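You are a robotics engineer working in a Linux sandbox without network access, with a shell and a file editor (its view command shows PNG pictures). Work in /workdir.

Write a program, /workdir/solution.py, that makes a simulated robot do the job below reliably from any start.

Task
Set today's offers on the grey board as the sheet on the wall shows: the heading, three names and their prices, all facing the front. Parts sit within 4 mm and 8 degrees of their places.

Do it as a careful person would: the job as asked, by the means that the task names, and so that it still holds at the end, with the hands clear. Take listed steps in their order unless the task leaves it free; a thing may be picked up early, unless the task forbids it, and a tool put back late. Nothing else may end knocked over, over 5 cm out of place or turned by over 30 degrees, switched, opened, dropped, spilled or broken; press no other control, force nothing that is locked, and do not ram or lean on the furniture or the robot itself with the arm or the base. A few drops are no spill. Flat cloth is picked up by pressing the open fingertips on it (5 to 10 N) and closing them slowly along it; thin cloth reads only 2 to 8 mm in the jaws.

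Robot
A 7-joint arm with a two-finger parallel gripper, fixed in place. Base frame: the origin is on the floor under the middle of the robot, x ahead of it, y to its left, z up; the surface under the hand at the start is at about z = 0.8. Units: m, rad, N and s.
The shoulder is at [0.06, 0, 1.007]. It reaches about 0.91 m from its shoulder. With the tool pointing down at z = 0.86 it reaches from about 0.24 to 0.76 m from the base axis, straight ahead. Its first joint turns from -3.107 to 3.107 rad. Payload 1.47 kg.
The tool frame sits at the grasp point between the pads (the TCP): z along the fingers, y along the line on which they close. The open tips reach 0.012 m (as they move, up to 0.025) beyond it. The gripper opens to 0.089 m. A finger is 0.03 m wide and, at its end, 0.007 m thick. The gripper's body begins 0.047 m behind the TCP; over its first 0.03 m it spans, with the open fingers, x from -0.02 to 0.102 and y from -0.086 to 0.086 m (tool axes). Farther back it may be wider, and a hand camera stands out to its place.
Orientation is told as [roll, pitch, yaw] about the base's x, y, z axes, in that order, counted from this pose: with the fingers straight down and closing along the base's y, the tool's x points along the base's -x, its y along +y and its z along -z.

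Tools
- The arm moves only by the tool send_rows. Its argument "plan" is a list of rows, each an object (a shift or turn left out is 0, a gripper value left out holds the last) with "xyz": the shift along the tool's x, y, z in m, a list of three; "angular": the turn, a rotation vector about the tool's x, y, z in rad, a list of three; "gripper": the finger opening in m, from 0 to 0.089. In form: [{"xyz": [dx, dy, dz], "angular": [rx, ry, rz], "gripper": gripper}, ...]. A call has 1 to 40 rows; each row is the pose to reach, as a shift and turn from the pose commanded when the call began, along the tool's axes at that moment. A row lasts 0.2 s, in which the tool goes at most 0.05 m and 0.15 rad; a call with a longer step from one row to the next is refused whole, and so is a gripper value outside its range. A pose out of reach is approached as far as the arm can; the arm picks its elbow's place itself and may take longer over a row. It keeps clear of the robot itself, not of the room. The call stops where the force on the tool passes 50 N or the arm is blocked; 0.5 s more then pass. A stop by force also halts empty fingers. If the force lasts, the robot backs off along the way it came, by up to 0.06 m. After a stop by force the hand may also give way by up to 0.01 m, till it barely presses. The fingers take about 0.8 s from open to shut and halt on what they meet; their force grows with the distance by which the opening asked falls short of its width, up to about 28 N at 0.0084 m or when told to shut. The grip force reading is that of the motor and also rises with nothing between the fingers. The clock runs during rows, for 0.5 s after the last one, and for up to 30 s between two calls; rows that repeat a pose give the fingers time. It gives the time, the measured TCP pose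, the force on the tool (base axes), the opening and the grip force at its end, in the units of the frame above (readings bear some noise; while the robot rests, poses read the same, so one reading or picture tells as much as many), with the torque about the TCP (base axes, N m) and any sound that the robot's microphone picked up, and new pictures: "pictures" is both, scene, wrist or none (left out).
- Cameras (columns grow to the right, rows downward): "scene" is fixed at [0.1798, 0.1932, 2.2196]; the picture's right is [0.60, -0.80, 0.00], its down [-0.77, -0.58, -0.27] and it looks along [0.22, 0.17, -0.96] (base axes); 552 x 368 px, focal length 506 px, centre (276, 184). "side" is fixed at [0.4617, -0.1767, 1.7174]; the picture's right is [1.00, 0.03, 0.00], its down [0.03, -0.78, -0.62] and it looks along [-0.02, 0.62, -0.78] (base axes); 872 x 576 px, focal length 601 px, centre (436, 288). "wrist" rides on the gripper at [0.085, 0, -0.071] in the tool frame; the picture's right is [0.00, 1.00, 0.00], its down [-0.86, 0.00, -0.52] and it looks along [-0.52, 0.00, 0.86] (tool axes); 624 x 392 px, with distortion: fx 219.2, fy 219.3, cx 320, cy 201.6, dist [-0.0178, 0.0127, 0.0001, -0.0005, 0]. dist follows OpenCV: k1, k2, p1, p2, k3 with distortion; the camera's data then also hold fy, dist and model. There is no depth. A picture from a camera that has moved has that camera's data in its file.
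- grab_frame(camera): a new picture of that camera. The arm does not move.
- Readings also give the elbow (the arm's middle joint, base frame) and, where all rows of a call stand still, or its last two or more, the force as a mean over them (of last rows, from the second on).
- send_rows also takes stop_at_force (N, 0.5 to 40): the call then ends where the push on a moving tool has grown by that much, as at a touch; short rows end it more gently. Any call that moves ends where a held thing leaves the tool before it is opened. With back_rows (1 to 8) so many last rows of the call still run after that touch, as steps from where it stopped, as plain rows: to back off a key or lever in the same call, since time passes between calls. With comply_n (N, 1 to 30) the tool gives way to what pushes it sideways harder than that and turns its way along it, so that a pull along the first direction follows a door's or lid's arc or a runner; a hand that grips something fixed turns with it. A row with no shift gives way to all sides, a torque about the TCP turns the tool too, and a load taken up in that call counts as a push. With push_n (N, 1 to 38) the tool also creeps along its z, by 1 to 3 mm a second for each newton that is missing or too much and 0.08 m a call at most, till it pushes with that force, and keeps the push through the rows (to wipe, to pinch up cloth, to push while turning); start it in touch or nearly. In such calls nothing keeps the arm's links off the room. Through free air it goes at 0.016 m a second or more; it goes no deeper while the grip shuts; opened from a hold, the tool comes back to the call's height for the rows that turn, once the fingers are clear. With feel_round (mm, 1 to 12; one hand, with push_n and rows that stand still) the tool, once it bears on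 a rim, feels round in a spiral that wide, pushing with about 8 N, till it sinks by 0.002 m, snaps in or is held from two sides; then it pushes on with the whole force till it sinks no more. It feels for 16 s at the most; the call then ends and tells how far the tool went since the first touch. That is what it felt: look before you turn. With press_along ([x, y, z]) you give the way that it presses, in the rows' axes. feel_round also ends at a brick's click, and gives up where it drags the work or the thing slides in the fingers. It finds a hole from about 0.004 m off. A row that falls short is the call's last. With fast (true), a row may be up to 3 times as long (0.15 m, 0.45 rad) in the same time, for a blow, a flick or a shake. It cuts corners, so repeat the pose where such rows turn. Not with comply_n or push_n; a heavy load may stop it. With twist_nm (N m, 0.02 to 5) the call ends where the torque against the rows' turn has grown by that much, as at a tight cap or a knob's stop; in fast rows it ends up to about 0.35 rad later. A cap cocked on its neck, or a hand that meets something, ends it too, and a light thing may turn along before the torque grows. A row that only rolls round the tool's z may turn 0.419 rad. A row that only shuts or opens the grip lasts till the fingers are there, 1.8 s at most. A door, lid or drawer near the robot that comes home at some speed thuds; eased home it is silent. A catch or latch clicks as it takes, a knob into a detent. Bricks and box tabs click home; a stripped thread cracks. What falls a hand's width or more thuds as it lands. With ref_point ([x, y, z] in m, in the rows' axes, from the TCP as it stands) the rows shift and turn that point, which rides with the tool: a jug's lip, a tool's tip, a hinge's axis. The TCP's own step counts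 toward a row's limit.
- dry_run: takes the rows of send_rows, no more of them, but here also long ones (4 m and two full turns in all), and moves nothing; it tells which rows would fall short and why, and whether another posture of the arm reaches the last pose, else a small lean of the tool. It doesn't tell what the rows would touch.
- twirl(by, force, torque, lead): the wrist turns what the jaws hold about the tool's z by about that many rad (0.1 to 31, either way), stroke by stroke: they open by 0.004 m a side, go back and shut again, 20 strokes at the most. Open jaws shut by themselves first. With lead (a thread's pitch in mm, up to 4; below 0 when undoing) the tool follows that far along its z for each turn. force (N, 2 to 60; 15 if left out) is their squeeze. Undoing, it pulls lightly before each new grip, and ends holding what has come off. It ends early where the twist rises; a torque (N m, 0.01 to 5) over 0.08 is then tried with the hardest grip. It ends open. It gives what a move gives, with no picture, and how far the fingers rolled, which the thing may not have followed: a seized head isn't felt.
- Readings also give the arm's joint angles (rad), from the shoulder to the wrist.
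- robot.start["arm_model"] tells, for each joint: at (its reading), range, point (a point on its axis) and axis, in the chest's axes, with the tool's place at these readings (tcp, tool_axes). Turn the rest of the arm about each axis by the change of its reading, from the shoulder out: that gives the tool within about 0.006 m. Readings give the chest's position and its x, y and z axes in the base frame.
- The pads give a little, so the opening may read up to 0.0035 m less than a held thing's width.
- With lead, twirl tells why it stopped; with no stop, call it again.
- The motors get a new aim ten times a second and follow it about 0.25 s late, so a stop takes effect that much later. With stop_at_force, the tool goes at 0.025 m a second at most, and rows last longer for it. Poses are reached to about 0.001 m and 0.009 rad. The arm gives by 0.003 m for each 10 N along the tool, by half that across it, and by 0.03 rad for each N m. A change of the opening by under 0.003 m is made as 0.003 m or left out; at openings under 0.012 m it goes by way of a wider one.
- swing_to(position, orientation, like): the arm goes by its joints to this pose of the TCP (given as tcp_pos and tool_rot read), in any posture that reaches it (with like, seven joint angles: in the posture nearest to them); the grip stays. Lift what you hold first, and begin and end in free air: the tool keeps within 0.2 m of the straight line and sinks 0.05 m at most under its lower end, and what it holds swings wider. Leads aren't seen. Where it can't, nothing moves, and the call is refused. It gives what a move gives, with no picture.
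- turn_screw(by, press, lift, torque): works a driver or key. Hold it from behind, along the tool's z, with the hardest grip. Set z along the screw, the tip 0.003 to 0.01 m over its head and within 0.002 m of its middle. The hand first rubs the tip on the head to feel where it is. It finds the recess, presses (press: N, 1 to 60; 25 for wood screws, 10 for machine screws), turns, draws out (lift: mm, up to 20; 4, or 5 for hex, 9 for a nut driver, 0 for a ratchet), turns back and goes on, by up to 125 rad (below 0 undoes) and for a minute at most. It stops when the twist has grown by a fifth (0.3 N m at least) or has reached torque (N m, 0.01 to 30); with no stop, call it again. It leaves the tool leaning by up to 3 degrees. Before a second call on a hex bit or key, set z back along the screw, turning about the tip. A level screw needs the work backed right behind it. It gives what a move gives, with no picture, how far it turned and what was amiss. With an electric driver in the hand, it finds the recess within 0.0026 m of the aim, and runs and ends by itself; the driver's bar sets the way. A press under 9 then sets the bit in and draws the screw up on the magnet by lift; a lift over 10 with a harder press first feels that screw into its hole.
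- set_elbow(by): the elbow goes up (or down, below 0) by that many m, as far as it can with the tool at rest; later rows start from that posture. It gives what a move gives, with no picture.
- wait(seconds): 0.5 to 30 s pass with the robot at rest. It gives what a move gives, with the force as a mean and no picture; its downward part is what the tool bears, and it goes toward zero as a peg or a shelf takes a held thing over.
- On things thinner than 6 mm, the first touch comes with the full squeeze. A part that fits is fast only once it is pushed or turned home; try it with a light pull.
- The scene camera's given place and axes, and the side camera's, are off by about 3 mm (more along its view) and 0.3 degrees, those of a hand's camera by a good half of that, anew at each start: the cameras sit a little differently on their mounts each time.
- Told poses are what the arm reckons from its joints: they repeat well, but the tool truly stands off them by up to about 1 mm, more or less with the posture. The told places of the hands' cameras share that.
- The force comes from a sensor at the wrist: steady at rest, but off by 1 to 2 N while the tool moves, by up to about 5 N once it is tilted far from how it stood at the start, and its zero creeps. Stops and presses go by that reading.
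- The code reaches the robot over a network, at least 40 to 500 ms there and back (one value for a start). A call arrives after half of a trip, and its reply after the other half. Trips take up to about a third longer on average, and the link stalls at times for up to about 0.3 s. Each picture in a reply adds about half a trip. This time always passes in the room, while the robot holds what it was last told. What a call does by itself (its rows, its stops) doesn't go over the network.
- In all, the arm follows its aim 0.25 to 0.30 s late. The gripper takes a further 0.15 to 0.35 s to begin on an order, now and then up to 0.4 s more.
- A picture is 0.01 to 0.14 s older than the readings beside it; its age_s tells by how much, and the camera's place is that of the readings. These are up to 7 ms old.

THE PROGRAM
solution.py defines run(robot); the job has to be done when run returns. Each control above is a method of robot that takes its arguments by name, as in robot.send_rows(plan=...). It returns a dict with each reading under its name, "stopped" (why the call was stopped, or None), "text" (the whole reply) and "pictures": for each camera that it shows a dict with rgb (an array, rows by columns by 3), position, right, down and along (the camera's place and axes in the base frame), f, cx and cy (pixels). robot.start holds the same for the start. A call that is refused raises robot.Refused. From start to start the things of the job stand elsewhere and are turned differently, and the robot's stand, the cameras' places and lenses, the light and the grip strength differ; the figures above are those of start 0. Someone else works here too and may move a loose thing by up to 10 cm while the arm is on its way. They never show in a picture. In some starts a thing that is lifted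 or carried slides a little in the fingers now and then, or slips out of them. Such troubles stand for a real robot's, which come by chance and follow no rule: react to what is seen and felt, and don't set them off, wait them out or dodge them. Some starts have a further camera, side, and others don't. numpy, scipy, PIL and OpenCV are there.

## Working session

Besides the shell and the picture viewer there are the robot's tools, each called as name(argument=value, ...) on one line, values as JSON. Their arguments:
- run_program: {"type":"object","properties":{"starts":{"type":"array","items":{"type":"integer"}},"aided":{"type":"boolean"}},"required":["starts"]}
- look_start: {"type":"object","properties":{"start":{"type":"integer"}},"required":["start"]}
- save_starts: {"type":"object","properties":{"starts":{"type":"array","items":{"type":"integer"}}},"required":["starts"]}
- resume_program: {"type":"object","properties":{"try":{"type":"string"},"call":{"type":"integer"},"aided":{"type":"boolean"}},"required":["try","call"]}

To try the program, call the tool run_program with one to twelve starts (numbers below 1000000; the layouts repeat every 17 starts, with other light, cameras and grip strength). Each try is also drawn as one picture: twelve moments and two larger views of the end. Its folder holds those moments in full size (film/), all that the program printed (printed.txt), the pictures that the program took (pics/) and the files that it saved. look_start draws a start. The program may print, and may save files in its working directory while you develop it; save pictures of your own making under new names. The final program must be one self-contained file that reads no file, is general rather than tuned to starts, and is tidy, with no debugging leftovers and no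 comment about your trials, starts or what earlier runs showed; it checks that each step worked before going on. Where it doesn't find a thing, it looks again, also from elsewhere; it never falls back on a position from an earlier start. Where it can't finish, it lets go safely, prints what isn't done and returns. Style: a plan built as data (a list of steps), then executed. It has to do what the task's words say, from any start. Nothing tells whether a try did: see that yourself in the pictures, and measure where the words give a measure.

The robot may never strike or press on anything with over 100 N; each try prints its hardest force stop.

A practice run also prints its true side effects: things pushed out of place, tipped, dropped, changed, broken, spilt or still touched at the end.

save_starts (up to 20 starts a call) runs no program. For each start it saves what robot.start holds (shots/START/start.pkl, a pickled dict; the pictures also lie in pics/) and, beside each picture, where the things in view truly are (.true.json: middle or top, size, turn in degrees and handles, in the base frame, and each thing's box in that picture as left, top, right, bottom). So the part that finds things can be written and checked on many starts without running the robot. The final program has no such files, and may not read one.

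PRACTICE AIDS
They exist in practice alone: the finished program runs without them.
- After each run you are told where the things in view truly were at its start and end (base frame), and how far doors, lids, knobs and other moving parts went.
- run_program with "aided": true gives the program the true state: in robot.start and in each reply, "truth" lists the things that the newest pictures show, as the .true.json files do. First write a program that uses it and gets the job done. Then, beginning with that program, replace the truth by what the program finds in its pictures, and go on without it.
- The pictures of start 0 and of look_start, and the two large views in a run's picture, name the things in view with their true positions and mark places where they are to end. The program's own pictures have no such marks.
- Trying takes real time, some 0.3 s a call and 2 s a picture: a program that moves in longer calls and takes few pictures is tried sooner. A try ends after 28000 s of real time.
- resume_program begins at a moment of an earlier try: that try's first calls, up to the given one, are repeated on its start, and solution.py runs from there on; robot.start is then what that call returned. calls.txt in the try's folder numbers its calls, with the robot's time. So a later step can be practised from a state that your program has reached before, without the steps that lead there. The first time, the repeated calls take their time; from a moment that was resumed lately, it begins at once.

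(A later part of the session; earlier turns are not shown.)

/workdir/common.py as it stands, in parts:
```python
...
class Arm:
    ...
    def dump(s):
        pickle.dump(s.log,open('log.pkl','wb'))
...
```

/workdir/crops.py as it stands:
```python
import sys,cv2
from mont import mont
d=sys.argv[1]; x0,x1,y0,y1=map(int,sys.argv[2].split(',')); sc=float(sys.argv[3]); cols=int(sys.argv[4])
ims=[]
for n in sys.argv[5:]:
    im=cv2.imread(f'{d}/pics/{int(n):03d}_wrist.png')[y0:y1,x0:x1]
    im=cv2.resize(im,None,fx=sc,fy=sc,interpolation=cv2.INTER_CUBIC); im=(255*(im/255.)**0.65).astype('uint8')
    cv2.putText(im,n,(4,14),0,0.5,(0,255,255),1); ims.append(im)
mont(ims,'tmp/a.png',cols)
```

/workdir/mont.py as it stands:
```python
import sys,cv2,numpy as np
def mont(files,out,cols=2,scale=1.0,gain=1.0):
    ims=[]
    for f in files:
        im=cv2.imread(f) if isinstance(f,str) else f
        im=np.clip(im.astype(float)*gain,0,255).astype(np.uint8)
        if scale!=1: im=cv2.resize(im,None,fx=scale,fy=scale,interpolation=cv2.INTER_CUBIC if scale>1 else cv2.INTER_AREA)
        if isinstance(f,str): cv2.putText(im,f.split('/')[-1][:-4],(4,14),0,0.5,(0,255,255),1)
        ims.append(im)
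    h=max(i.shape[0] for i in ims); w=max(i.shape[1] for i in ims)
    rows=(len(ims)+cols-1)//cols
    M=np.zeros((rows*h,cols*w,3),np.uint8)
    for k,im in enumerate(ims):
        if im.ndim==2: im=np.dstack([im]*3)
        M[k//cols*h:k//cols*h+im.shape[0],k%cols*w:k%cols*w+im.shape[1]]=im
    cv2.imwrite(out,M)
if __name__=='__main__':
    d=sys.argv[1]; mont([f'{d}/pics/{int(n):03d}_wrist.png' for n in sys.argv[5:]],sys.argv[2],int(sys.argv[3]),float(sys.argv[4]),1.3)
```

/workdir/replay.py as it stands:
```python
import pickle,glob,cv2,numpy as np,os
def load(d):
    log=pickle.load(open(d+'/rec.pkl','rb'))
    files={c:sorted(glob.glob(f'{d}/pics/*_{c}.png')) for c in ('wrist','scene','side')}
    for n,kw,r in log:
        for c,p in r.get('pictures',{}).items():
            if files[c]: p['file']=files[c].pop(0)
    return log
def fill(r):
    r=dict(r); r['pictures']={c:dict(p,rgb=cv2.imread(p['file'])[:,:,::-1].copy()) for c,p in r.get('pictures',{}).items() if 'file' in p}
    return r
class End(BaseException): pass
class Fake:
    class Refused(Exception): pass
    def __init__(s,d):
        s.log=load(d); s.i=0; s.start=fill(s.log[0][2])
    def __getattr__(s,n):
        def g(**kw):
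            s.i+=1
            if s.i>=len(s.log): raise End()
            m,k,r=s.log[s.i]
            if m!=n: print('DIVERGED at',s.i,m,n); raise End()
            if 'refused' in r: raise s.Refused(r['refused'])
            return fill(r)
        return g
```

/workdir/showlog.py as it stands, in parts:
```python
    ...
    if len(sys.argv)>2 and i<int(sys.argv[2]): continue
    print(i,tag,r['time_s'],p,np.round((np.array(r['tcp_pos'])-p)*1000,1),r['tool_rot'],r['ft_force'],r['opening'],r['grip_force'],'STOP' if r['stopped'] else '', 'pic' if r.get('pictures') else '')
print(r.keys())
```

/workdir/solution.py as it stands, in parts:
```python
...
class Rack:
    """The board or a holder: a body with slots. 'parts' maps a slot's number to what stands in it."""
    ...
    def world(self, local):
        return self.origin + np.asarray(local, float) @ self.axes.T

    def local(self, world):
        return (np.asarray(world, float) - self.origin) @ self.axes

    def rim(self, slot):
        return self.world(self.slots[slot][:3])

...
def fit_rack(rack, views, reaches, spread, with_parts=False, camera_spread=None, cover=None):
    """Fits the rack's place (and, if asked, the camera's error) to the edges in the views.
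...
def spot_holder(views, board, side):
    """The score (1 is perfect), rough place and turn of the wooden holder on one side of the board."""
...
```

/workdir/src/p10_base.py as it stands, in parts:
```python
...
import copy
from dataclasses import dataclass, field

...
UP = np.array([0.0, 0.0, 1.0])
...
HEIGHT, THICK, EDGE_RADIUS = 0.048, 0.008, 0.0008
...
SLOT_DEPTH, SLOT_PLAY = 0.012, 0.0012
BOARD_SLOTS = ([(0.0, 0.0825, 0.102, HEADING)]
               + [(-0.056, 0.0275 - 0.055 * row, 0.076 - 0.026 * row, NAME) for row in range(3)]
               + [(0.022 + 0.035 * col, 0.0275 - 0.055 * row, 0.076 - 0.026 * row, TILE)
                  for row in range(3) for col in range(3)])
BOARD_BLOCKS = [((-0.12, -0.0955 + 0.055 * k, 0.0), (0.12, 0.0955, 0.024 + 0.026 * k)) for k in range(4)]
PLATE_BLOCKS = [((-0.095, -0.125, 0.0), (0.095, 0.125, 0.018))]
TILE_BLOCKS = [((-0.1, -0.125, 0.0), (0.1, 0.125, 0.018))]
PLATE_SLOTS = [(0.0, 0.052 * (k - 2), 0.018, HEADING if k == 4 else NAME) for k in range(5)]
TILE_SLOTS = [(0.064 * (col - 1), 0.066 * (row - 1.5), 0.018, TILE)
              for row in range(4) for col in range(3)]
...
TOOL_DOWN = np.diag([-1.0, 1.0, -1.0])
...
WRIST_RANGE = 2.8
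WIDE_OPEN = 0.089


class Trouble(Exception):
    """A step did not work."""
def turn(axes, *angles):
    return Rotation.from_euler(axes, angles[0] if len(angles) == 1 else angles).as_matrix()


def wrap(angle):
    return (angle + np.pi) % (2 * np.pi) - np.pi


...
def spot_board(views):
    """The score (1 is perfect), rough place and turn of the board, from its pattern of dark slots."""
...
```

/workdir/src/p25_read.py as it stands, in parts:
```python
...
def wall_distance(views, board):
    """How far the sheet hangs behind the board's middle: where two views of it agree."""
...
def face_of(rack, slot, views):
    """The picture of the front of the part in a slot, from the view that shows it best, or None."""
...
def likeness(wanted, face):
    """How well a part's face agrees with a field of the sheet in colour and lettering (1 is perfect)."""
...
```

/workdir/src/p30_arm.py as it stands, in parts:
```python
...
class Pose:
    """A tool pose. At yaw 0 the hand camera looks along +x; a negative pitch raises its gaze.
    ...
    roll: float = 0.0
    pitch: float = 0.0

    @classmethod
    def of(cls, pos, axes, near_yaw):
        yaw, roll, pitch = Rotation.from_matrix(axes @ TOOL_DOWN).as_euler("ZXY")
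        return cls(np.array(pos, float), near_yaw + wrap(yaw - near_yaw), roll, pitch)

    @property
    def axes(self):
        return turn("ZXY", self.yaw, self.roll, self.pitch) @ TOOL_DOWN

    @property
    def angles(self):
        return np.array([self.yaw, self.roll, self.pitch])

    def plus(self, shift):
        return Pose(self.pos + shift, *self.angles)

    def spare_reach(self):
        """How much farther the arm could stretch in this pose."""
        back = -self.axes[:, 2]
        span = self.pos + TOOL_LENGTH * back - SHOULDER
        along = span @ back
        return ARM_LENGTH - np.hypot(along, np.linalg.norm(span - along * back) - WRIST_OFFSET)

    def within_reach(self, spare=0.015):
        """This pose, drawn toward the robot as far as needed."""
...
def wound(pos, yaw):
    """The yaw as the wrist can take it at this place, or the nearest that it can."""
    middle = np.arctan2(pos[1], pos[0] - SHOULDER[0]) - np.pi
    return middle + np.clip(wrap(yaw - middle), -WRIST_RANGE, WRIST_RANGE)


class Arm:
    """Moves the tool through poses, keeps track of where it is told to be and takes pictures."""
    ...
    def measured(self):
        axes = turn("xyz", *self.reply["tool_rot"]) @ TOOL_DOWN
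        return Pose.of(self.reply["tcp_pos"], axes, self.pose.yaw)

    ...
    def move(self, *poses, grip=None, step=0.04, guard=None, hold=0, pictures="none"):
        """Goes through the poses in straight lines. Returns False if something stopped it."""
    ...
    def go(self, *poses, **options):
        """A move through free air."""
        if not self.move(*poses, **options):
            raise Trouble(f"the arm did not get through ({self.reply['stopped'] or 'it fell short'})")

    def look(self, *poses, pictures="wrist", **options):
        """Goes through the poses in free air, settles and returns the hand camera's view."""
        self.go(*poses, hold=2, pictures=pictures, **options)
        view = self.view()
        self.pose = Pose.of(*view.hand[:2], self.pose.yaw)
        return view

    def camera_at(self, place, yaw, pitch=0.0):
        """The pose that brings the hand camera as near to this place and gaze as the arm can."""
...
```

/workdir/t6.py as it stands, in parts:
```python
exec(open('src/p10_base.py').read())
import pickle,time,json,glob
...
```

View /workdir/tmp/a.png

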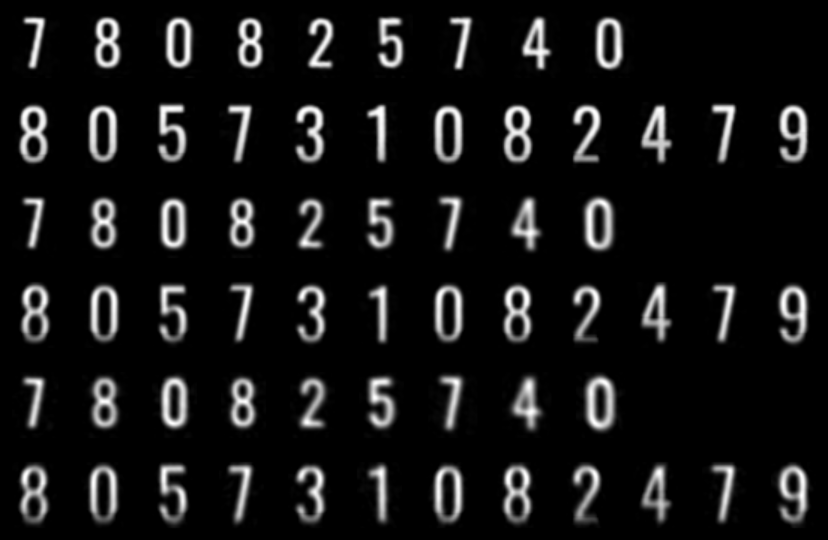

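```bash
cd /workdir; ls shots/4 shots/4/pics; python3 - <<'E'
import json,glob,pickle
t=json.load(open(glob.glob('shots/4/pics/*scene*true.json')[0]))
print(type(t), len(t)); 
for x in (t if isinstance(t,list) else t['things'])[:30]: print(json.dumps(x)[:260])
log=pickle.load(open('runs/003_start0/log.pkl','rb'))
r=log[-2]
print(type(r))
E
cat common.py | head -40
```

```text
shots/4:
pics
start.pkl

shots/4/pics:
000_scene.json
000_scene.png
000_scene.true.json
000_side.json
000_side.png
000_side.true.json
000_wrist.json
000_wrist.png
000_wrist.true.json
<class 'dict'> 2
{"name": "heading plate", "centre": [0.454, 0.54, 0.83], "size": [0.16, 0.008, 0.048], "yaw": -42.0, "tilt": 0, "foot_top_z": [0.806, 0.854], "box": [166, 145, 227, 162]}
{"name": "noodle name plate", "centre": [0.385, 0.463, 0.83], "size": [0.11, 0.008, 0.048], "yaw": -42.0, "tilt": 0, "foot_top_z": [0.806, 0.854], "box": [165, 183, 209, 197]}
{"name": "number seven tile", "centre": [0.672, 0.121, 0.83], "size": [0.03, 0.008, 0.048], "yaw": -55.0, "tilt": 0, "foot_top_z": [0.806, 0.854], "box": [345, 237, 359, 246]}
{"name": "number eight tile", "centre": [0.617, 0.084, 0.83], "size": [0.03, 0.008, 0.048], "yaw": -55.0, "tilt": 0, "foot_top_z": [0.806, 0.854], "box": [335, 262, 350, 270]}
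{"name": "number zero tile", "centre": [0.653, 0.031, 0.83], "size": [0.03, 0.008, 0.048], "yaw": -55.0, "tilt": 0, "foot_top_z": [0.806, 0.854], "box": [359, 272, 375, 281]}
{"name": "salt name plate", "centre": [0.315, 0.385, 0.83], "size": [0.11, 0.008, 0.048], "yaw": -42.0, "tilt": 0, "foot_top_z": [0.806, 0.854], "box": [155, 222, 201, 235]}
{"name": "number eight tile", "centre": [0.762, 0.106, 0.83], "size": [0.03, 0.008, 0.048], "yaw": -55.0, "tilt": 0, "foot_top_z": [0.806, 0.854], "box": [377, 223, 392, 233]}
{"name": "number two tile", "centre": [0.799, 0.053, 0.83], "size": [0.03, 0.008, 0.048], "yaw": -55.0, "tilt": 0, "foot_top_z": [0.806, 0.854], "box": [400, 233, 416, 243]}
{"name": "number five tile", "centre": [0.69, -0.022, 0.83], "size": [0.03, 0.008, 0.048], "yaw": -55.0, "tilt": 0, "foot_top_z": [0.806, 0.854], "box": [383, 283, 400, 291]}
{"name": "vinegar name plate", "centre": [0.419, 0.502, 0.83], "size": [0.11, 0.008, 0.048], "yaw": -42.0, "tilt": 0, "foot_top_z": [0.806, 0.854], "box": [170, 164, 214, 178]}
{"name": "number seven tile", "centre": [0.817, 0.143, 0.83], "size": [0.03, 0.008, 0.048], "yaw": -55.0, "tilt": 0, "foot_top_z": [0.806, 0.854], "box": [385, 200, 400, 210]}
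{"name": "number four tile", "centre": [0.78, 0.196, 0.83], "size": [0.03, 0.008, 0.048], "yaw": -55.0, "tilt": 0, "foot_top_z": [0.806, 0.854], "box": [362, 190, 377, 201]}
{"name": "number zero tile", "centre": [0.726, 0.159, 0.83], "size": [0.03, 0.008, 0.048], "yaw": -55.0, "tilt": 0, "foot_top_z": [0.806, 0.854], "box": [353, 213, 368, 223]}
<class 'tuple'>
import numpy as np, pickle, cv2
from scipy.spatial.transform import Rotation as Rot
R0 = np.diag([-1.0, 1.0, -1.0])
def rot_of(rpy):
    return Rot.from_euler('xyz', rpy).as_matrix() @ R0
class Arm:
    def __init__(s, robot):
        s.r = robot; s.last = robot.start
        s.p = np.array(robot.start['tcp_pos']); s.R = rot_of(robot.start['tool_rot']); s.log=[]
    def rows(s, pts, grip=None, step=0.04):
        rows=[]; p0,Ra=s.p,s.R
        for p,R in pts:
            rv=Rot.from_matrix(Ra.T@R).as_rotvec()
            n=max(1,int(np.ceil(max(np.linalg.norm(p-p0)/step,np.linalg.norm(rv)/0.13))))
            for i in range(1,n+1):
                pi=p0+(p-p0)*i/n; Ri=Ra@Rot.from_rotvec(rv*i/n).as_matrix()
                row={'xyz':(s.R.T@(pi-s.p)).tolist(),'angular':Rot.from_matrix(s.R.T@Ri).as_rotvec().tolist()}
                if grip is not None: row['gripper']=grip
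                rows.append(row)
            p0,Ra=p,R
        return rows
    def go(s, p, R=None, grip=None, pics=None, step=0.04, hold=0, tag='', **kw):
        R=s.R if R is None else R; p=np.array(p,float)
        rows=s.rows([(p,R)],grip,step); rows+= [rows[-1]]*hold
        if pics: kw['pictures']=pics
        r=s.r.send_rows(plan=rows,**kw)
        s.last=r
        print(tag,'cmd',np.round(p,4),'|',r['text'].replace('\n',' | '))
        if r['stopped'] or 'out of reach' in r['text']:
            s.p=np.array(r['tcp_pos']); s.R=rot_of(r['tool_rot'])
        else: s.p,s.R=p,R
        s.log.append((tag,p,R,r))
        return r
    def dump(s):
        pickle.dump(s.log,open('log.pkl','wb'))
def down(yaw_deg,roll=0,pitch=0):
    return rot_of([0,0,np.radians(yaw_deg)])@Rot.from_euler('xy',np.radians([roll,pitch])).as_matrix()
```

```bash
cd /workdir; python3 - <<'E'
s=open('src/p30_arm.py').read()
s=s.replace('''    @property
    def axes(self):
        return turn("ZXY", self.yaw, self.roll, self.pitch) @ TOOL_DOWN
''','''    @property
    def frame(self):
        """The hand's axes with z from the fingers to the wrist."""
        return turn("ZXY", self.yaw, self.roll, self.pitch)

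    @property
    def axes(self):
        return self.frame @ TOOL_DOWN
''')
s=s.replace('''    def spare_reach(self):''','''    def at_least(self, height):
        return self.plus(max(0.0, height - self.pos[2]) * UP)

    def spare_reach(self):''')
open('src/p30_arm.py','w').write(s)
s=open('src/p10_base.py').read()
s=s.replace('''WIDE_OPEN = 0.089
''','''WIDE_OPEN, AJAR = 0.089, 0.024
WALL_ROOM = 0.068
SAFE_Z = 0.99
GRIP_HEIGHT = HEIGHT + 0.002
''')
open('src/p10_base.py','w').write(s)
E
cat > src/p50_job.py <<'E'


# ---------------------------------------------------------------- the job

@dataclass(eq=False)
class Part:
    """A plate or a tile, and where it stands."""
    length: float
    face: np.ndarray
    rack: Rack
    slot: int


@dataclass
class Grip:
    """Where the middle of a held part's lower edge is in the hand's frame, and the part's tilt."""
    offset: np.ndarray
    tilt: float = 0.0

    def pose_for(self, foot, yaw, roll=0.0):
        pose = Pose(foot, yaw, roll, -self.tilt)
        return pose.plus(-pose.frame @ self.offset)


@dataclass
class Step:
    what: str
    action: object
    arguments: tuple = ()


def slot_name(slot):
    if slot < 4:
        return f"name {slot}" if slot else "the heading"
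    return f"digit {(slot - 4) % 3 + 1} of price {(slot - 4) // 3 + 1}"


class Job:
    def __init__(self, robot):
        self.arm = Arm(robot)
        self.board = self.wall = self.fields = self.grip = None
        self.holders, self.parts, self.views = [], [], []

    # ------------------------------------------------------------ the plans

    def survey_plan(self):
        return [Step("find the board", self.find_board),
                Step("check the hand camera against the board", self.calibrate),
                Step("read the sheet", self.read_sheet),
                Step("look over the left holder", self.survey_holder, (-1,)),
                Step("look over the right holder", self.survey_holder, (1,))]

    def work_plan(self):
        scores = np.array([[likeness(wanted, part.face) if part.length == slot[3] else -9.0 for part in self.parts]
                           for wanted, slot in zip(self.fields, BOARD_SLOTS)])
        pairs = list(zip(*linear_sum_assignment(scores, maximize=True)))
        log("scores", [(int(k), round(float(scores[slot, k]), 2)) for slot, k in pairs])
        self.wanted = [self.parts[k] for _, k in pairs]
        return ([Step(f"set {slot_name(slot)}", self.set_part, (self.parts[k], slot)) for slot, k in pairs]
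                + [Step("put a holder back", self.put_back, (holder,)) for holder in self.holders]
                + [Step("check the board", self.check_board)])

    # ------------------------------------------------------------ getting about

    def side(self, point):
        return 1 if self.board.local(point)[0] > 0 else -1

    def way_to(self, goal):
        """Poses that lead up, across and down to the goal. The wrist turns well clear of the wall."""
        path = [self.arm.pose.at_least(SAFE_Z), goal.at_least(SAFE_Z)]
        if abs(goal.yaw - self.arm.pose.yaw) > 0.5:
            path[1:1] = [pose.plus(-max(0.0, self.board.local(pose.pos)[1] + 0.02) * self.board.axes[:, 1])
                         for pose in path]
        return [pose.within_reach() for pose in path] + [goal]

    def look_from(self, rack, place, yaw, pitch=0.0, **options):
        """The view from a place and with a gaze that are given in a rack's frame."""
        goal = self.arm.camera_at(rack.world(place), rack.yaw + yaw, pitch)
        return self.arm.look(*self.way_to(goal), grip=None if self.grip else WIDE_OPEN, **options)

    def grasp_pose(self, rack, slot, above=0.0):
        """The pose for the part in a slot, with the hand camera on the side away from the board."""
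        pos = rack.rim(slot) + (GRIP_HEIGHT - SLOT_DEPTH + above) * UP
        return Pose(pos, wound(pos, rack.yaw - np.pi * (self.side(pos) > 0)))

    # ------------------------------------------------------------ the survey

    def find_board(self):
        arm = self.arm
        for bearing in (None, 0.6, 0.0, -0.6, 1.2):
            if bearing is not None:
                place = np.array([0.4 * np.cos(bearing), 0.4 * np.sin(bearing), 1.15])
                arm.look(arm.pose.at_least(1.1), Pose(place, wound(place, bearing - np.pi / 2)), pictures="both")
            self.views = [arm.view("scene"), arm.view()]
            score, place, yaw = spot_board(self.views)
            if score < 0.25:
                continue
            self.board = Rack(BOARD_SLOTS, BOARD_BLOCKS, place, yaw)
            self.views.append(self.look_from(self.board, (-0.085, -0.1, 0.35), 0.0, pictures="both"))
            self.board, _, share = fit_rack(self.board, self.views[-1:], (8, 5, 3, 2), (0.01, 0.01, 0.003, 0.03))
            log("board", score, share)
            if share > 0.7:
                self.views.append(arm.view("scene"))
                return
        raise Trouble("the board was not found")

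    def calibrate(self):
        """Finds how the hand camera sits on its mount from views of the board from four sides."""
        views = [self.look_from(self.board, *station) for station in (
            ((0.07, -0.02, 0.25), -np.pi), ((0.0, 0.03, 0.26), -np.pi / 2), ((-0.07, -0.02, 0.25), 0.0),
            ((-0.06, -0.14, 0.24), np.pi / 2 - 0.45, -0.3))]
        self.board, self.arm.camera_error, share = fit_rack(
            self.board, views + self.views[2:3], (5, 3, 2, 2), (0.01, 0.01, 0.001, 0.03),
            camera_spread=(0.003,) * 3 + (0.004,) * 3)
        log("cal", share, self.board.origin, np.degrees(self.board.yaw), self.arm.camera_error * 1000)
        if share < 0.7:
            raise Trouble("the views of the board do not agree")

    def read_sheet(self):
        views = []
        for place in ((-0.05, -0.12, 0.40), (-0.17, -0.14, 0.42), (0.05, -0.17, 0.44), (-0.1, -0.2, 0.36)):
            views.append(self.look_from(self.board, place, np.pi / 2 - 0.45, -0.85))
            if len(views) > 1:
                self.wall = wall_distance(views[-2:], self.board)
                self.fields = read_sheet(views, self.board, self.wall)
                if self.fields:
                    return
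        raise Trouble("the sheet could not be read")

    def locate_holder(self, side, kinds):
        """Looks for the holder on one side of the board. kinds: the racks that it may be."""
        views = self.views
        for aside, forward in ((0.08, 0.02), (0.03, 0.09), (0.12, -0.02), (0.0, 0.0)):
            _, place, yaw = spot_holder(views, self.board, side)
            rough = Rack([], [], place - 0.018 * UP, yaw)
            top = self.look_from(rough, (aside * side, -forward, 0.27), -np.pi * (side > 0), pictures="both")
            views = [top, self.arm.view("scene")]
            _, place, yaw = spot_holder(views, self.board, side)
            fits = [fit_rack(replace(kind, origin=place - 0.018 * UP, yaw=yaw), [top], (8, 5, 3, 2),
                             (0.01, 0.01, 0.001, 0.05), with_parts=True) for kind in kinds]
            holder, _, share = max(fits, key=lambda fit: fit[2])
            log("holder", side, [round(fit[2], 2) for fit in fits], holder.origin, np.degrees(holder.yaw))
            if share > 0.7:
                return holder
        raise Trouble("a holder was not found")

    def survey_holder(self, side):
        kinds = [Rack(slots, blocks, None, 0.0, dict.fromkeys(range(len(slots))))
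                 for slots, blocks in ((PLATE_SLOTS, PLATE_BLOCKS), (TILE_SLOTS, TILE_BLOCKS))]
        for _ in range(3):
            holder = self.locate_holder(side, kinds)
            views = [self.look_from(holder, (0, y, 0.17), np.pi / 2, -0.35) for y in (-0.17, -0.055)]
            fits = [fit_rack(holder, [view], (3, 2), (0.001, 0.001, 0.001, 0.005), with_parts=True) for view in views]
            log("fronts", [round(fit[2], 2) for fit in fits])
            if min(fit[2] for fit in fits) > 0.6:
                break
        else:
            raise Trouble("the parts in a holder could not be made out")
        for slot in holder.parts:
            holder.parts[slot] = Part(holder.slots[slot][3], face_of(holder, slot, views), holder, slot)
        self.holders.append(holder)
        self.parts += holder.parts.values()

    # ------------------------------------------------------------ taking from a holder

    def shortfall(self, holder, slot):
        """How far the holder has to come forward for the hand to get at this slot."""
        for pull in np.arange(0, 0.2, 0.004):
            pose = self.grasp_pose(holder, slot, 0.06).plus(-pull * self.board.axes[:, 1])
            if pose.spare_reach() > 0.008 and self.wall - self.board.local(pose.pos)[1] > WALL_ROOM:
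                break
        return pull

    def relocate(self, holder):
        self.views = [self.look_from(self.board, (0.2 * self.side(holder.origin), -0.1, 0.35),
                                     -np.pi * (self.side(holder.origin) > 0), pictures="both"), self.arm.view("scene")]
        found = self.locate_holder(self.side(holder.origin), [holder])
        holder.origin, holder.yaw = found.origin, found.yaw

    def close_on(self, holder, slot):
        """Grips the part in a slot. Returns False if the holder was not where it had been."""
        arm = self.arm
        view = arm.look(*self.way_to(self.grasp_pose(holder, slot, 0.045)), grip=AJAR)
        fitted, _, share = fit_rack(holder, [view], (8, 5, 3, 2), (0.004, 0.004, 0.0005, 0.03), with_parts=True)
        log("hover", slot, round(share, 2), (fitted.origin - holder.origin) @ holder.axes * 1000)
        if share > 0.6:
            holder.origin, holder.yaw = fitted.origin, fitted.yaw
            if arm.move(self.grasp_pose(holder, slot, 0.03), self.grasp_pose(holder, slot), guard=4):
                arm.go(grip=0.0)
                if 0.004 < arm.opening < 0.011:
                    return True
            log("grip failed", arm.reply["text"])
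            self.let_go()
        self.relocate(holder)
        return False

    def let_go(self):
        arm = self.arm
        arm.move(grip=AJAR - 0.004)
        self.grip = None
        arm.move(arm.pose.plus(0.045 * arm.pose.frame[:, 2]).within_reach(0.002), step=0.02)

    def slide(self, holder, distance):
        """Slides a holder forward (or back) by a part that stands in it."""
        shift = -distance * self.board.axes[:, 1]
        ends = [holder, replace(holder, origin=holder.origin + shift)]
        handle = min(holder.parts, key=lambda slot: (max(self.shortfall(end, slot) for end in ends),
                                                     abs(holder.slots[slot][0]), abs(holder.slots[slot][1])))
        if self.close_on(holder, handle):
            start = self.arm.pose
            self.arm.move(start.plus(shift), guard=15)
            holder.origin = holder.origin + (self.arm.pose.pos - start.pos) * [1, 1, 0]
            holder.pulled += (start.pos - self.arm.pose.pos) @ self.board.axes[:, 1]
            log("slid", distance, holder.pulled, self.arm.reply["stopped"])
            self.let_go()

    def take(self, part):
        holder = part.rack
        for _ in range(5):
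            if self.shortfall(holder, part.slot) > 0:
                self.slide(holder, 0.006 + max(self.shortfall(holder, other.slot)
                                               for other in self.wanted if other.rack is holder))
            elif self.close_on(holder, part.slot):
                del holder.parts[part.slot]
                part.rack = None
                self.grip = Grip(np.array([0.0, 0.0, -GRIP_HEIGHT]))
                self.arm.look()
                self.carry(self.arm.pose.plus(0.016 * UP), step=0.008)
                self.carry(self.arm.pose.plus(0.044 * UP))
                return
        raise Trouble("the part could not be taken")

    def put_back(self, holder):
        for _ in range(3):
            if abs(holder.pulled) < 0.01:
                return
            self.slide(holder, -holder.pulled)
        raise Trouble("the holder could not be slid back")

    # ------------------------------------------------------------ setting on the board

    def carry(self, *poses, **options):
        done = self.arm.move(*poses, **options)
        if not done:
            log("carry stopped", self.arm.reply["text"])
        if self.arm.opening < 0.003 or "left" in (self.arm.reply["stopped"] or ""):
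            raise Trouble("the part was dropped")
        return done

    def over(self, board, slot, above):
        """The pose that holds the part's lower edge this far over a slot, leaning if the reach is short."""
        foot = board.rim(slot)
        yaw = self.arm.pose.yaw + wrap(2 * (board.yaw - self.arm.pose.yaw)) / 2
        for lean in np.radians(np.arange(0, 6.1, 0.5)) * np.cos(yaw - board.yaw):
            if self.grip.pose_for(foot + max(above, 0.0) * UP, yaw, lean).spare_reach() > 0.005:
                break
        return self.grip.pose_for(foot + above * UP, yaw, lean)

    def set_part(self, part, slot):
        arm, board = self.arm, self.board
        self.take(part)
        in_the_way = any(BOARD_SLOTS[other][1] == BOARD_SLOTS[slot][1] for other in board.parts)
        goal = self.over(board, slot, 0.05 if in_the_way else 0.02)
        high = goal.at_least(arm.pose.pos[2])
        beside = high.plus(board.axes[:, 0] * (board.local(arm.pose.pos) - board.local(high.pos))[0])
        beside = beside.plus(board.axes[:, 0] * (self.side(beside.pos) * (0.15 + part.length / 2) - board.local(beside.pos)[0]))
        self.carry(arm.pose.at_least(high.pos[2]).within_reach(0.005), beside.within_reach(0.005), high, goal)
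        arm.look()
        self.carry(self.over(board, slot, 0.008), guard=4)
        view = arm.look()
        fitted, _, share = fit_rack(board, [view], (4, 3, 2), (0.002, 0.002, 0.0005, 0.004))
        log("over", slot, round(share, 2), (fitted.origin - board.origin) @ board.axes * 1000, np.degrees(arm.pose.roll))
        self.carry(self.over(fitted, slot, 0.004), guard=4)
        self.carry(self.over(fitted, slot, 0.0005 - SLOT_DEPTH), guard=5, step=0.002)
        depth = fitted.rim(slot)[2] - arm.measured().pos[2] + GRIP_HEIGHT
        log("depth", round(depth, 4), arm.reply["ft_force"])
        if depth < 0.008:
            arm.look()
            raise Trouble("blocked")
        self.let_go()
        arm.look()
        board.parts[slot], part.rack, part.slot = part, board, slot

    def check_board(self):
        self.look_from(self.board, (0, -0.2, 0.22), np.pi / 2, -0.45)

    def withdraw(self):
        if self.grip:
            self.let_go()
        if self.board:
            self.look_from(self.board, (-0.085, -0.12, 0.37), 0.0)


def run(robot):
    job = Job(robot)
    for plan in (job.survey_plan, job.work_plan):
        for step in plan():
            try:
                step.action(*step.arguments)
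            except Trouble as trouble:
                print(f"Not done: {step.what} ({trouble}).")
                job.arm.look()
                job.withdraw()
                if plan == job.survey_plan:
                    return
    job.withdraw()
E
sed -i 's/from dataclasses import dataclass, field/from dataclasses import dataclass, field, replace/' src/p10_base.py
cat > dev_tail.py <<'E'


# ---- development harness (not part of the final program)
import pickle as _pickle, time as _time
np.set_printoptions(precision=3, suppress=True, linewidth=200)
_LOG = []
_REC = None
def log(*a):
    line = f"[{len(_REC.log) - 1 if _REC else 0}] " + " ".join(f"{x:.3f}" if isinstance(x, (float, np.floating)) else str(x) for x in a)
    _LOG.append(line)
    if _ECHO: print(line)
_ECHO = False
class _Rec:
    def __init__(s, robot):
        s._r = robot; s.start = robot.start; s.Refused = robot.Refused; s.log = [('start', {}, s._strip(robot.start))]
    def _strip(s, r):
        r = dict(r); r['pictures'] = {c: {k: v for k, v in p.items() if k != 'rgb'} for c, p in (r.get('pictures') or {}).items()}
        return r
    def __getattr__(s, n):
        f = getattr(s._r, n)
        def g(**kw):
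            try: r = f(**kw)
            except s.Refused as e:
                s.log.append((n, kw, {'refused': str(e)})); raise
            s.log.append((n, kw, s._strip(r))); return r
        return g
_run = run
def run(robot):
    global _REC
    _REC = rec = _Rec(robot); t = _time.time(); _LOG.clear()
    try: _run(rec)
    finally:
        if not _ECHO:
            _pickle.dump(rec.log, open('rec.pkl', 'wb')); open('log.txt', 'w').write("\n".join(_LOG) + "\n")
        print('real s', round(_time.time() - t), 'cpu', round(_time.process_time()))
E
cat > build.sh <<'E'
cat src/p[0-9]*.py dev_tail.py > solution.py; python3 -m pyflakes solution.py 2>/dev/null; python3 -c "import solution"
E
sh build.sh
```

```text
(no output)
```

run_program(starts=[0], aided=true)

```text
start 0: the program ran to its end; ended at 500 s after 245 calls; force stops 0; side effects: none; picture: runs/007_start0/film.png
truly, at the start (base frame, m): heading plate middle [0.335, 0.647, 0.83], turned -44.0 degrees; noodle name plate middle [0.263, 0.572, 0.83], turned -44.0 degrees; number seven tile middle [0.577, 0.256, 0.83], turned -44.0 degrees; number eight tile middle [0.532, 0.208, 0.83], turned -44.0 degrees; number zero tile middle [0.578, 0.164, 0.83], turned -44.0 degrees; salt name plate middle [0.19, 0.498, 0.83], turned -44.0 degrees; number eight tile middle [0.669, 0.259, 0.83], turned -44.0 degrees; number two tile middle [0.715, 0.215, 0.83], turned -44.0 degrees; number five tile middle [0.624, 0.12, 0.83], turned -44.0 degrees; vinegar name plate middle [0.299, 0.61, 0.83], turned -44.0 degrees; number seven tile middle [0.715, 0.307, 0.83], turned -44.0 degrees; number four tile middle [0.669, 0.351, 0.83], turned -44.0 degrees; number zero tile middle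 [0.623, 0.304, 0.83], turned -44.0 degrees; polenta name plate middle [0.226, 0.535, 0.83], turned -44.0 degrees; name plate holder middle [0.263, 0.572, 0.809], turned -44.0 degrees; offers board middle [0.468, 0.398, 0.851], turned -45.0 degrees
truly, at the end (base frame, m): heading plate middle [0.527, 0.456, 0.914], turned -45.0 degrees; noodle name plate middle [0.449, 0.457, 0.888], turned -45.0 degrees; number seven tile middle [0.425, 0.324, 0.836], turned -45.0 degrees; number eight tile middle [0.528, 0.377, 0.888], turned -45.0 degrees; number zero tile middle [0.552, 0.352, 0.888], turned -45.0 degrees; salt name plate middle [0.409, 0.418, 0.862], turned -45.0 degrees; number eight tile middle [0.464, 0.363, 0.862], turned -45.0 degrees; number two tile middle [0.489, 0.338, 0.862], turned -45.0 degrees; number five tile middle [0.514, 0.313, 0.862], turned -45.0 degrees; vinegar name plate middle [0.371, 0.379, 0.836], turned -45.0 degrees; number seven tile middle [0.504, 0.401, 0.888], turned -45.0 degrees; number four tile middle [0.45, 0.3, 0.836], turned -45.0 degrees; number zero tile middle [0.475, 0.274, 0.836], turned -45.0 degrees; offers board middle [0.468, 0.398, 0.851], turned -45.0 degrees; number three tile middle [0.623, 0.211, 0.83], turned -44.0 degrees; polenta name plate middle [0.228, 0.537, 0.83], turned -44.0 degrees
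Not done: set name 3 (blocked).
Not done: set digit 3 of price 3 (blocked).
real s 545 cpu 14
```

```bash
cd /workdir; cut -c1-330 runs/007_start0/log.txt
```

```text
[1] board 0.859 0.995
[6] cal 0.990 [0.468 0.398 0.799] -44.813 [-0.682  0.429  3.558  0.677 -1.95   1.587]
[9] holder -1 [np.float64(0.99), np.float64(0.36)] [0.263 0.573 0.798] -44.094
[11] fronts [np.float64(0.99), np.float64(0.96)]
[13] holder 1 [np.float64(0.27), np.float64(0.97)] [0.646 0.236 0.798] -43.685
[15] fronts [np.float64(0.96), np.float64(0.97)]
[15] scores [(4, 0.94), (2, 0.98), (0, 0.99), (3, 0.97), (15, 0.97), (5, 0.97), (6, 0.98), (12, 0.96), (13, 0.96), (7, 0.96), (8, 0.99), (14, 0.97), (11, 0.97)]
[17] hover 2 0.950 [0.071 0.172 0.442]
[20] slid 0.014 0.014 None
[23] hover 4 0.910 [ 0.508  3.461 -0.052]
[32] over 0 0.940 [ 0.535 -0.023 -0.414] 0.083
[34] depth 0.011 [-0.3, 0.3, -0.2]
[38] hover 2 0.860 [-0.284 -0.214 -0.253]
[47] over 1 0.880 [ 0.508  0.156 -0.13 ] 0.057
[49] depth 0.011 [-0.1, 0.4, 0.0]
[53] hover 0 0.950 [-0.363 -0.108  0.785]
[62] over 2 0.810 [0.229 0.386 0.148] 0.110
[64] depth 0.011 [0.2, 0.8, -0.4]
[68] hover 3 0.960 [ 0.564  0.267 -0.236]
[77] over 3 0.670 [-0.025  0.497  0.089] -0.008
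[79] carry stopped time_s: 185.0
tcp_pos: [0.3709, 0.3792, 0.8709]
tool_rot: [0.0, 0.0, -0.787]
ft_force: [-0.3, 0.7, -0.5]
wrist_torque: [-0.13, 0.01, 0.01]
opening: 0.008
grip_force: 27.7
joint angles: [0.454, 0.204, 0.447, 2.105, -0.115, 0.855, -1.388]
elbow: [0.1452, 0.0672, 1.284]
joints allow a turn about the tool's z of: [4.538, -1.745]
chest position: [0.0001, -0.0001, 1.0071]
chest axes: [[1.0, 0.0, 0.0], [0.0, 1.0, 0.0], [0.0, 0.0, 1.0]]
stopped in row 6: the force on the tool changed by as much as was asked; the commanded pose now lies on the row's line, as far along as the tool got
[79] depth 0.002 [-0.3, 0.7, -0.5]
[86] hover 4 0.970 [-0.001  0.343  0.268]
[89] slid 0.034 0.034 None
[92] hover 10 0.880 [0.751 1.737 0.811]
[101] over 4 0.840 [ 0.186 -0.378  0.085] -0.089
[103] depth 0.012 [0.0, 0.8, -0.2]
[107] hover 0 0.940 [-0.82  -0.091 -0.671]
[116] over 5 0.850 [ 0.205 -0.269 -0.032] 0.047
[118] depth 0.012 [0.1, 0.7, -0.2]
[122] hover 1 0.960 [-0.1   -0.225 -0.299]
[131] over 6 0.840 [ 0.006 -0.557  0.096] 0.288
[133] depth 0.012 [0.5, 0.4, 0.1]
[137] hover 7 0.900 [0.703 0.127 1.015]
[146] over 7 0.870 [-0.036 -0.294 -0.035] 0.206
[148] depth 0.011 [0.4, 1.0, -0.3]
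[152] hover 8 0.960 [ 0.081 -0.904 -0.234]
[161] over 8 0.920 [-0.196 -0.312 -0.103] -0.249
[163] depth 0.011 [1.8, 2.6, 0.6]
[167] hover 2 1.000 [-0.659  0.122 -0.371]
[176] over 9 0.950 [-0.356 -0.504  0.005] -0.023
[178] depth 0.011 [-0.2, 0.5, 0.3]
[182] hover 3 0.970 [ 0.239 -0.386  0.072]
[191] over 10 0.710 [-0.209  0.013 -0.209] -0.287
[193] depth 0.012 [0.8, 1.0, 0.3]
[197] hover 9 0.880 [0.427 0.185 0.213]
[206] over 11 0.890 [-0.302 -0.17  -0.223] 0.139
[208] depth 0.011 [0.2, 0.1, 2.2]
[212] hover 6 0.970 [-0.073 -0.34   0.251]
[221] over 12 0.840 [-0.735 -0.252  0.472] -0.032
[223] carry stopped time_s: 443.1
tcp_pos: [0.4748, 0.2753, 0.8707]
tool_rot: [0.0, -0.002, 2.356]
ft_force: [-0.1, 0.8, 0.6]
wrist_torque: [-0.1, 0.07, -0.01]
opening: 0.008
grip_force: 28.4
joint angles: [0.48, 0.209, 0.11, 2.077, -0.028, 0.857, 1.393]
elbow: [0.1571, 0.0569, 1.283]
joints allow a turn about the tool's z of: [1.745, -4.538]
chest position: [0.0001, -0.0001, 1.0071]
chest axes: [[1.0, 0.0, 0.0], [0.0, 1.0, 0.0], [0.0, 0.0, 1.0]]
stopped in row 6: the force on the tool changed by as much as was asked; the commanded pose now lies on the row's line, as far along as the tool got
[223] depth 0.003 [-0.1, 0.8, 0.6]
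[230] hover 1 1.000 [-0.282 -0.045  0.015]
[233] slid -0.014 0.000 None
[237] hover 4 0.950 [-0.62   0.008 -0.545]
[240] slid -0.034 -0.000 None
```

View /workdir/runs/007_start0/film.png

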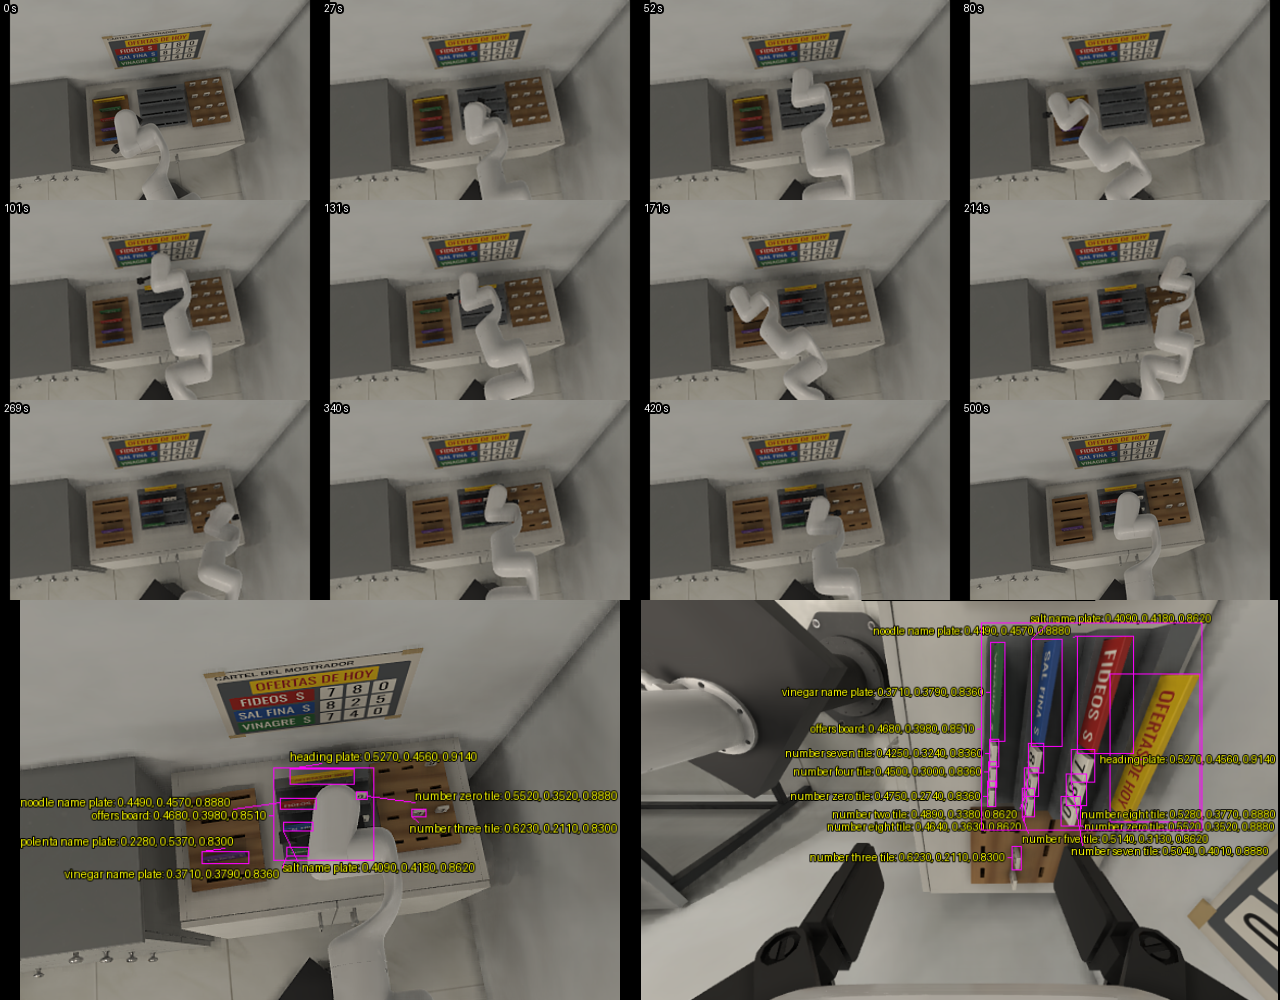

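```bash
cd /workdir; python3 - <<'E'
from replay import *
log=load('runs/007_start0')
print([(i,r['pictures']['wrist']['file'][-13:-10]) for i,(n,k,r) in enumerate(log) if 'wrist' in r.get('pictures',{})][12:50])
E
python3 crops.py runs/007_start0 270,370,60,392 2.6 6 26 32 47 77 101 221
```

```text
[(14, '020'), (15, '022'), (17, '025'), (23, '033'), (26, '037'), (30, '043'), (32, '045'), (37, '051'), (38, '052'), (41, '056'), (45, '061'), (47, '063'), (52, '069'), (53, '071'), (56, '075'), (60, '079'), (62, '082'), (67, '088'), (68, '089'), (71, '093'), (75, '097'), (77, '100'), (80, '103'), (81, '104'), (84, '108'), (86, '110'), (92, '117'), (95, '121'), (99, '125'), (101, '128'), (106, '133'), (107, '134'), (110, '138'), (114, '142'), (116, '145'), (121, '150'), (122, '151'), (125, '155')][ WARN:0@0.009] global loadsave.cpp:275 findDecoder imread_('runs/007_start0/pics/026_wrist.png'): can't open/read file: check file path/integrity
Traceback (most recent call last):
  File "/workdir/crops.py", line 6, in <module>
    im=cv2.imread(f'{d}/pics/{int(n):03d}_wrist.png')[y0:y1,x0:x1]
       ~~~~~~~~~~~~~~~~~~~~~~~~~~~~~~~~~~~~~~~~~~~~~~^^^^^^^^^^^^^
TypeError: 'NoneType' object is not subscriptable
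```

View /workdir/tmp/a.png

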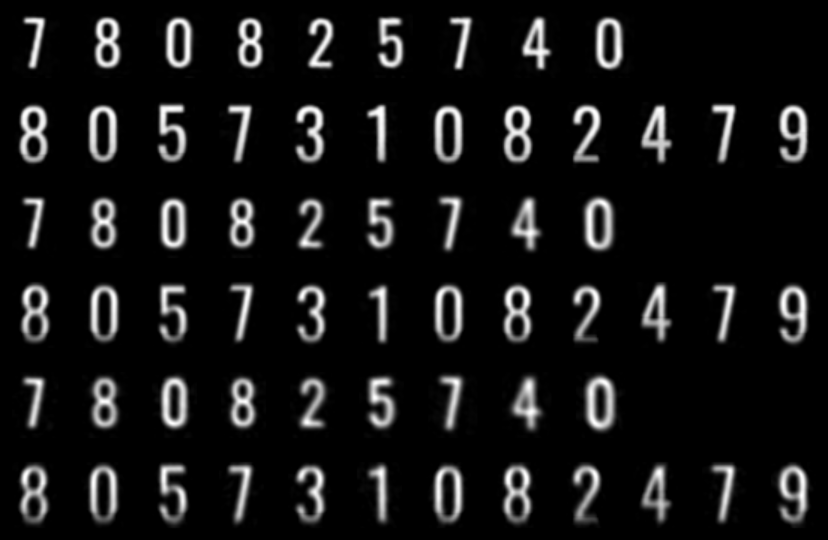

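```bash
cd /workdir; cat > crops.py <<'E'
import sys,cv2
from mont import mont
from replay import load
d=sys.argv[1]; x0,x1,y0,y1=map(int,sys.argv[2].split(',')); sc=float(sys.argv[3]); cols=int(sys.argv[4])
log=load(d); ims=[]
for n in sys.argv[5:]:
    cam='wrist'
    if n[-1]=='s': cam='scene'; n=n[:-1]
    i=int(n)
    while cam not in log[i][2].get('pictures',{}): i+=1
    im=cv2.imread(log[i][2]['pictures'][cam]['file'])[y0:y1,x0:x1]
    im=cv2.resize(im,None,fx=sc,fy=sc,interpolation=cv2.INTER_CUBIC); im=(255*(im/255.)**0.7).astype('uint8')
    cv2.putText(im,str(i),(4,14),0,0.5,(0,255,255),1); ims.append(im)
mont(ims,'tmp/a.png',cols)
E
python3 crops.py runs/007_start0 275,365,80,392 2.6 7 26 32 47 77 95 101 221
```

```text
(no output)
```

View /workdir/tmp/a.png

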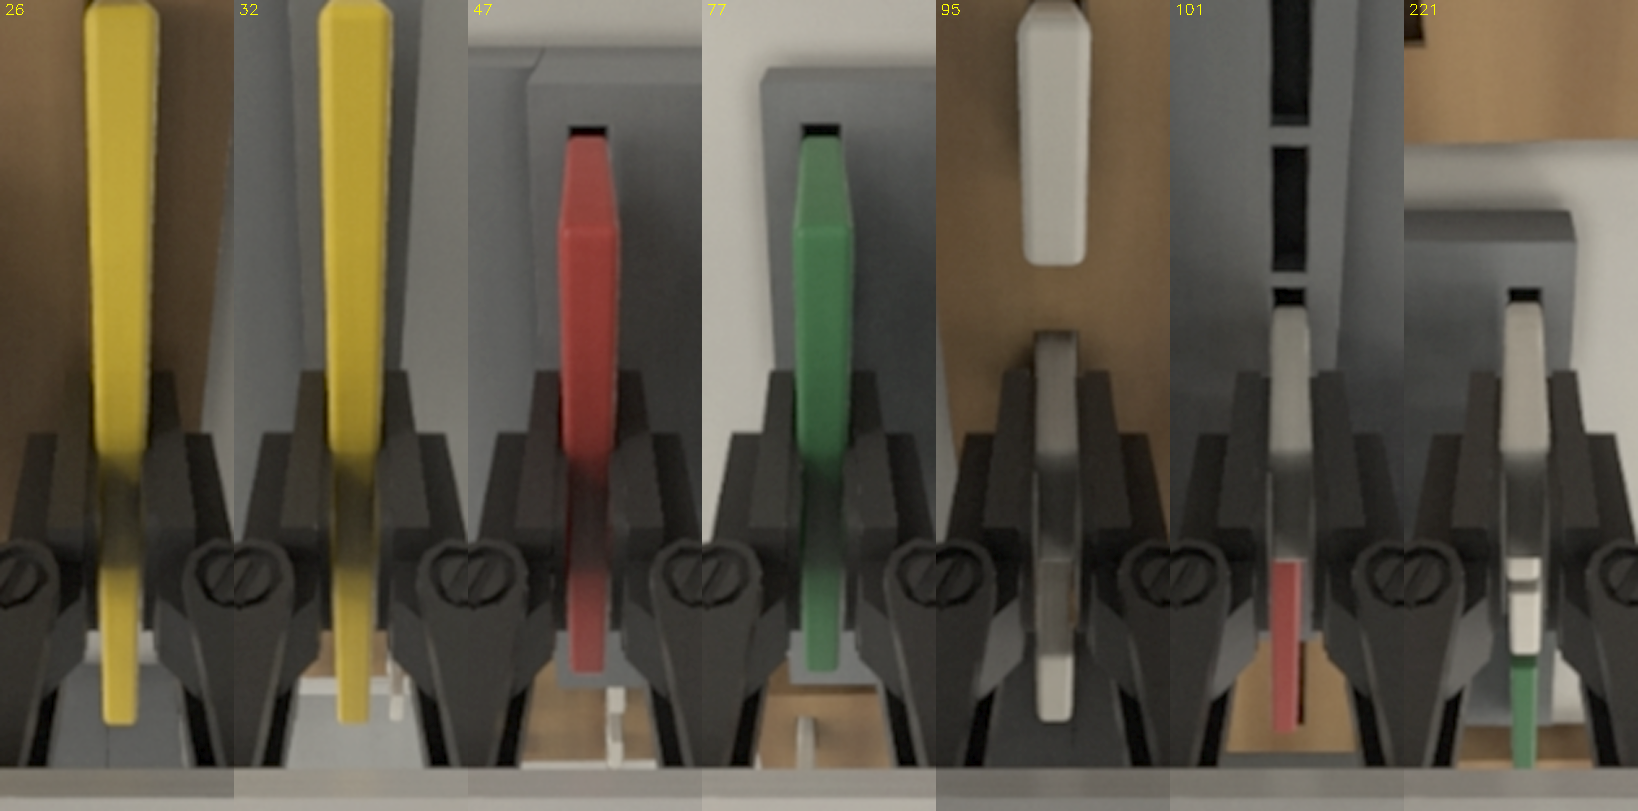

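```bash
cd /workdir; python3 - <<'E'
from replay import *
log=load('runs/007_start0')
for i in range(103,124):
    n,k,r=log[i]
    print(i,n,len(k['plan']),k.get('stop_at_force'),k.get('pictures'),k['plan'][-1].get('gripper'),round(r['time_s']-log[i-1][2]['time_s'],1),np.round(r['tcp_pos'],3))
E
sed -n 130,150p runs/007_start0/calls.txt | cut -c1-150
```

```text
103 send_rows 8 5 none None 2.3 [0.503 0.401 0.913]
104 send_rows 1 None none 0.02 1.3 [0.503 0.401 0.913]
105 send_rows 3 None none None 1.4 [0.504 0.401 0.958]
106 send_rows 3 None wrist None 1.3 [0.504 0.401 0.958]
107 send_rows 12 None wrist 0.024 3.2 [0.509 0.184 0.9  ]
108 send_rows 2 4 none None 2.7 [0.509 0.185 0.855]
109 send_rows 1 None none 0.0 1.4 [0.509 0.185 0.854]
110 send_rows 3 None wrist None 1.3 [0.509 0.185 0.854]
111 send_rows 3 None none None 1.4 [0.509 0.185 0.871]
112 send_rows 2 None none None 1.1 [0.508 0.185 0.914]
113 send_rows 10 None none None 2.7 [0.528 0.377 0.974]
114 send_rows 3 None wrist None 1.3 [0.528 0.377 0.974]
115 send_rows 2 4 none None 2.5 [0.528 0.377 0.933]
116 send_rows 3 None wrist None 1.4 [0.528 0.377 0.933]
117 send_rows 1 4 none None 1.0 [0.528 0.376 0.929]
118 send_rows 8 5 none None 2.3 [0.528 0.377 0.913]
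119 send_rows 1 None none 0.02 1.3 [0.528 0.377 0.913]
120 send_rows 3 None none None 1.3 [0.528 0.376 0.958]
121 send_rows 3 None wrist None 1.4 [0.528 0.376 0.958]
122 send_rows 12 None wrist 0.024 3.2 [0.554 0.142 0.898]
123 send_rows 2 4 none None 2.6 [0.555 0.141 0.854]
130 280.6 s send_rows
131 281.9 s send_rows
132 282.9 s send_rows
133 285.2 s send_rows
134 286.6 s send_rows
135 287.9 s send_rows
136 289.2 s send_rows
137 292.0 s send_rows
138 294.6 s send_rows
139 296.2 s send_rows
140 297.5 s send_rows
141 298.9 s send_rows
142 300.0 s send_rows
143 303.4 s send_rows
144 305.5 s send_rows
145 308.0 s send_rows
146 309.3 s send_rows
147 310.4 s send_rows
148 312.7 s send_rows
149 314.0 s send_rows
150 315.3 s send_rows
```

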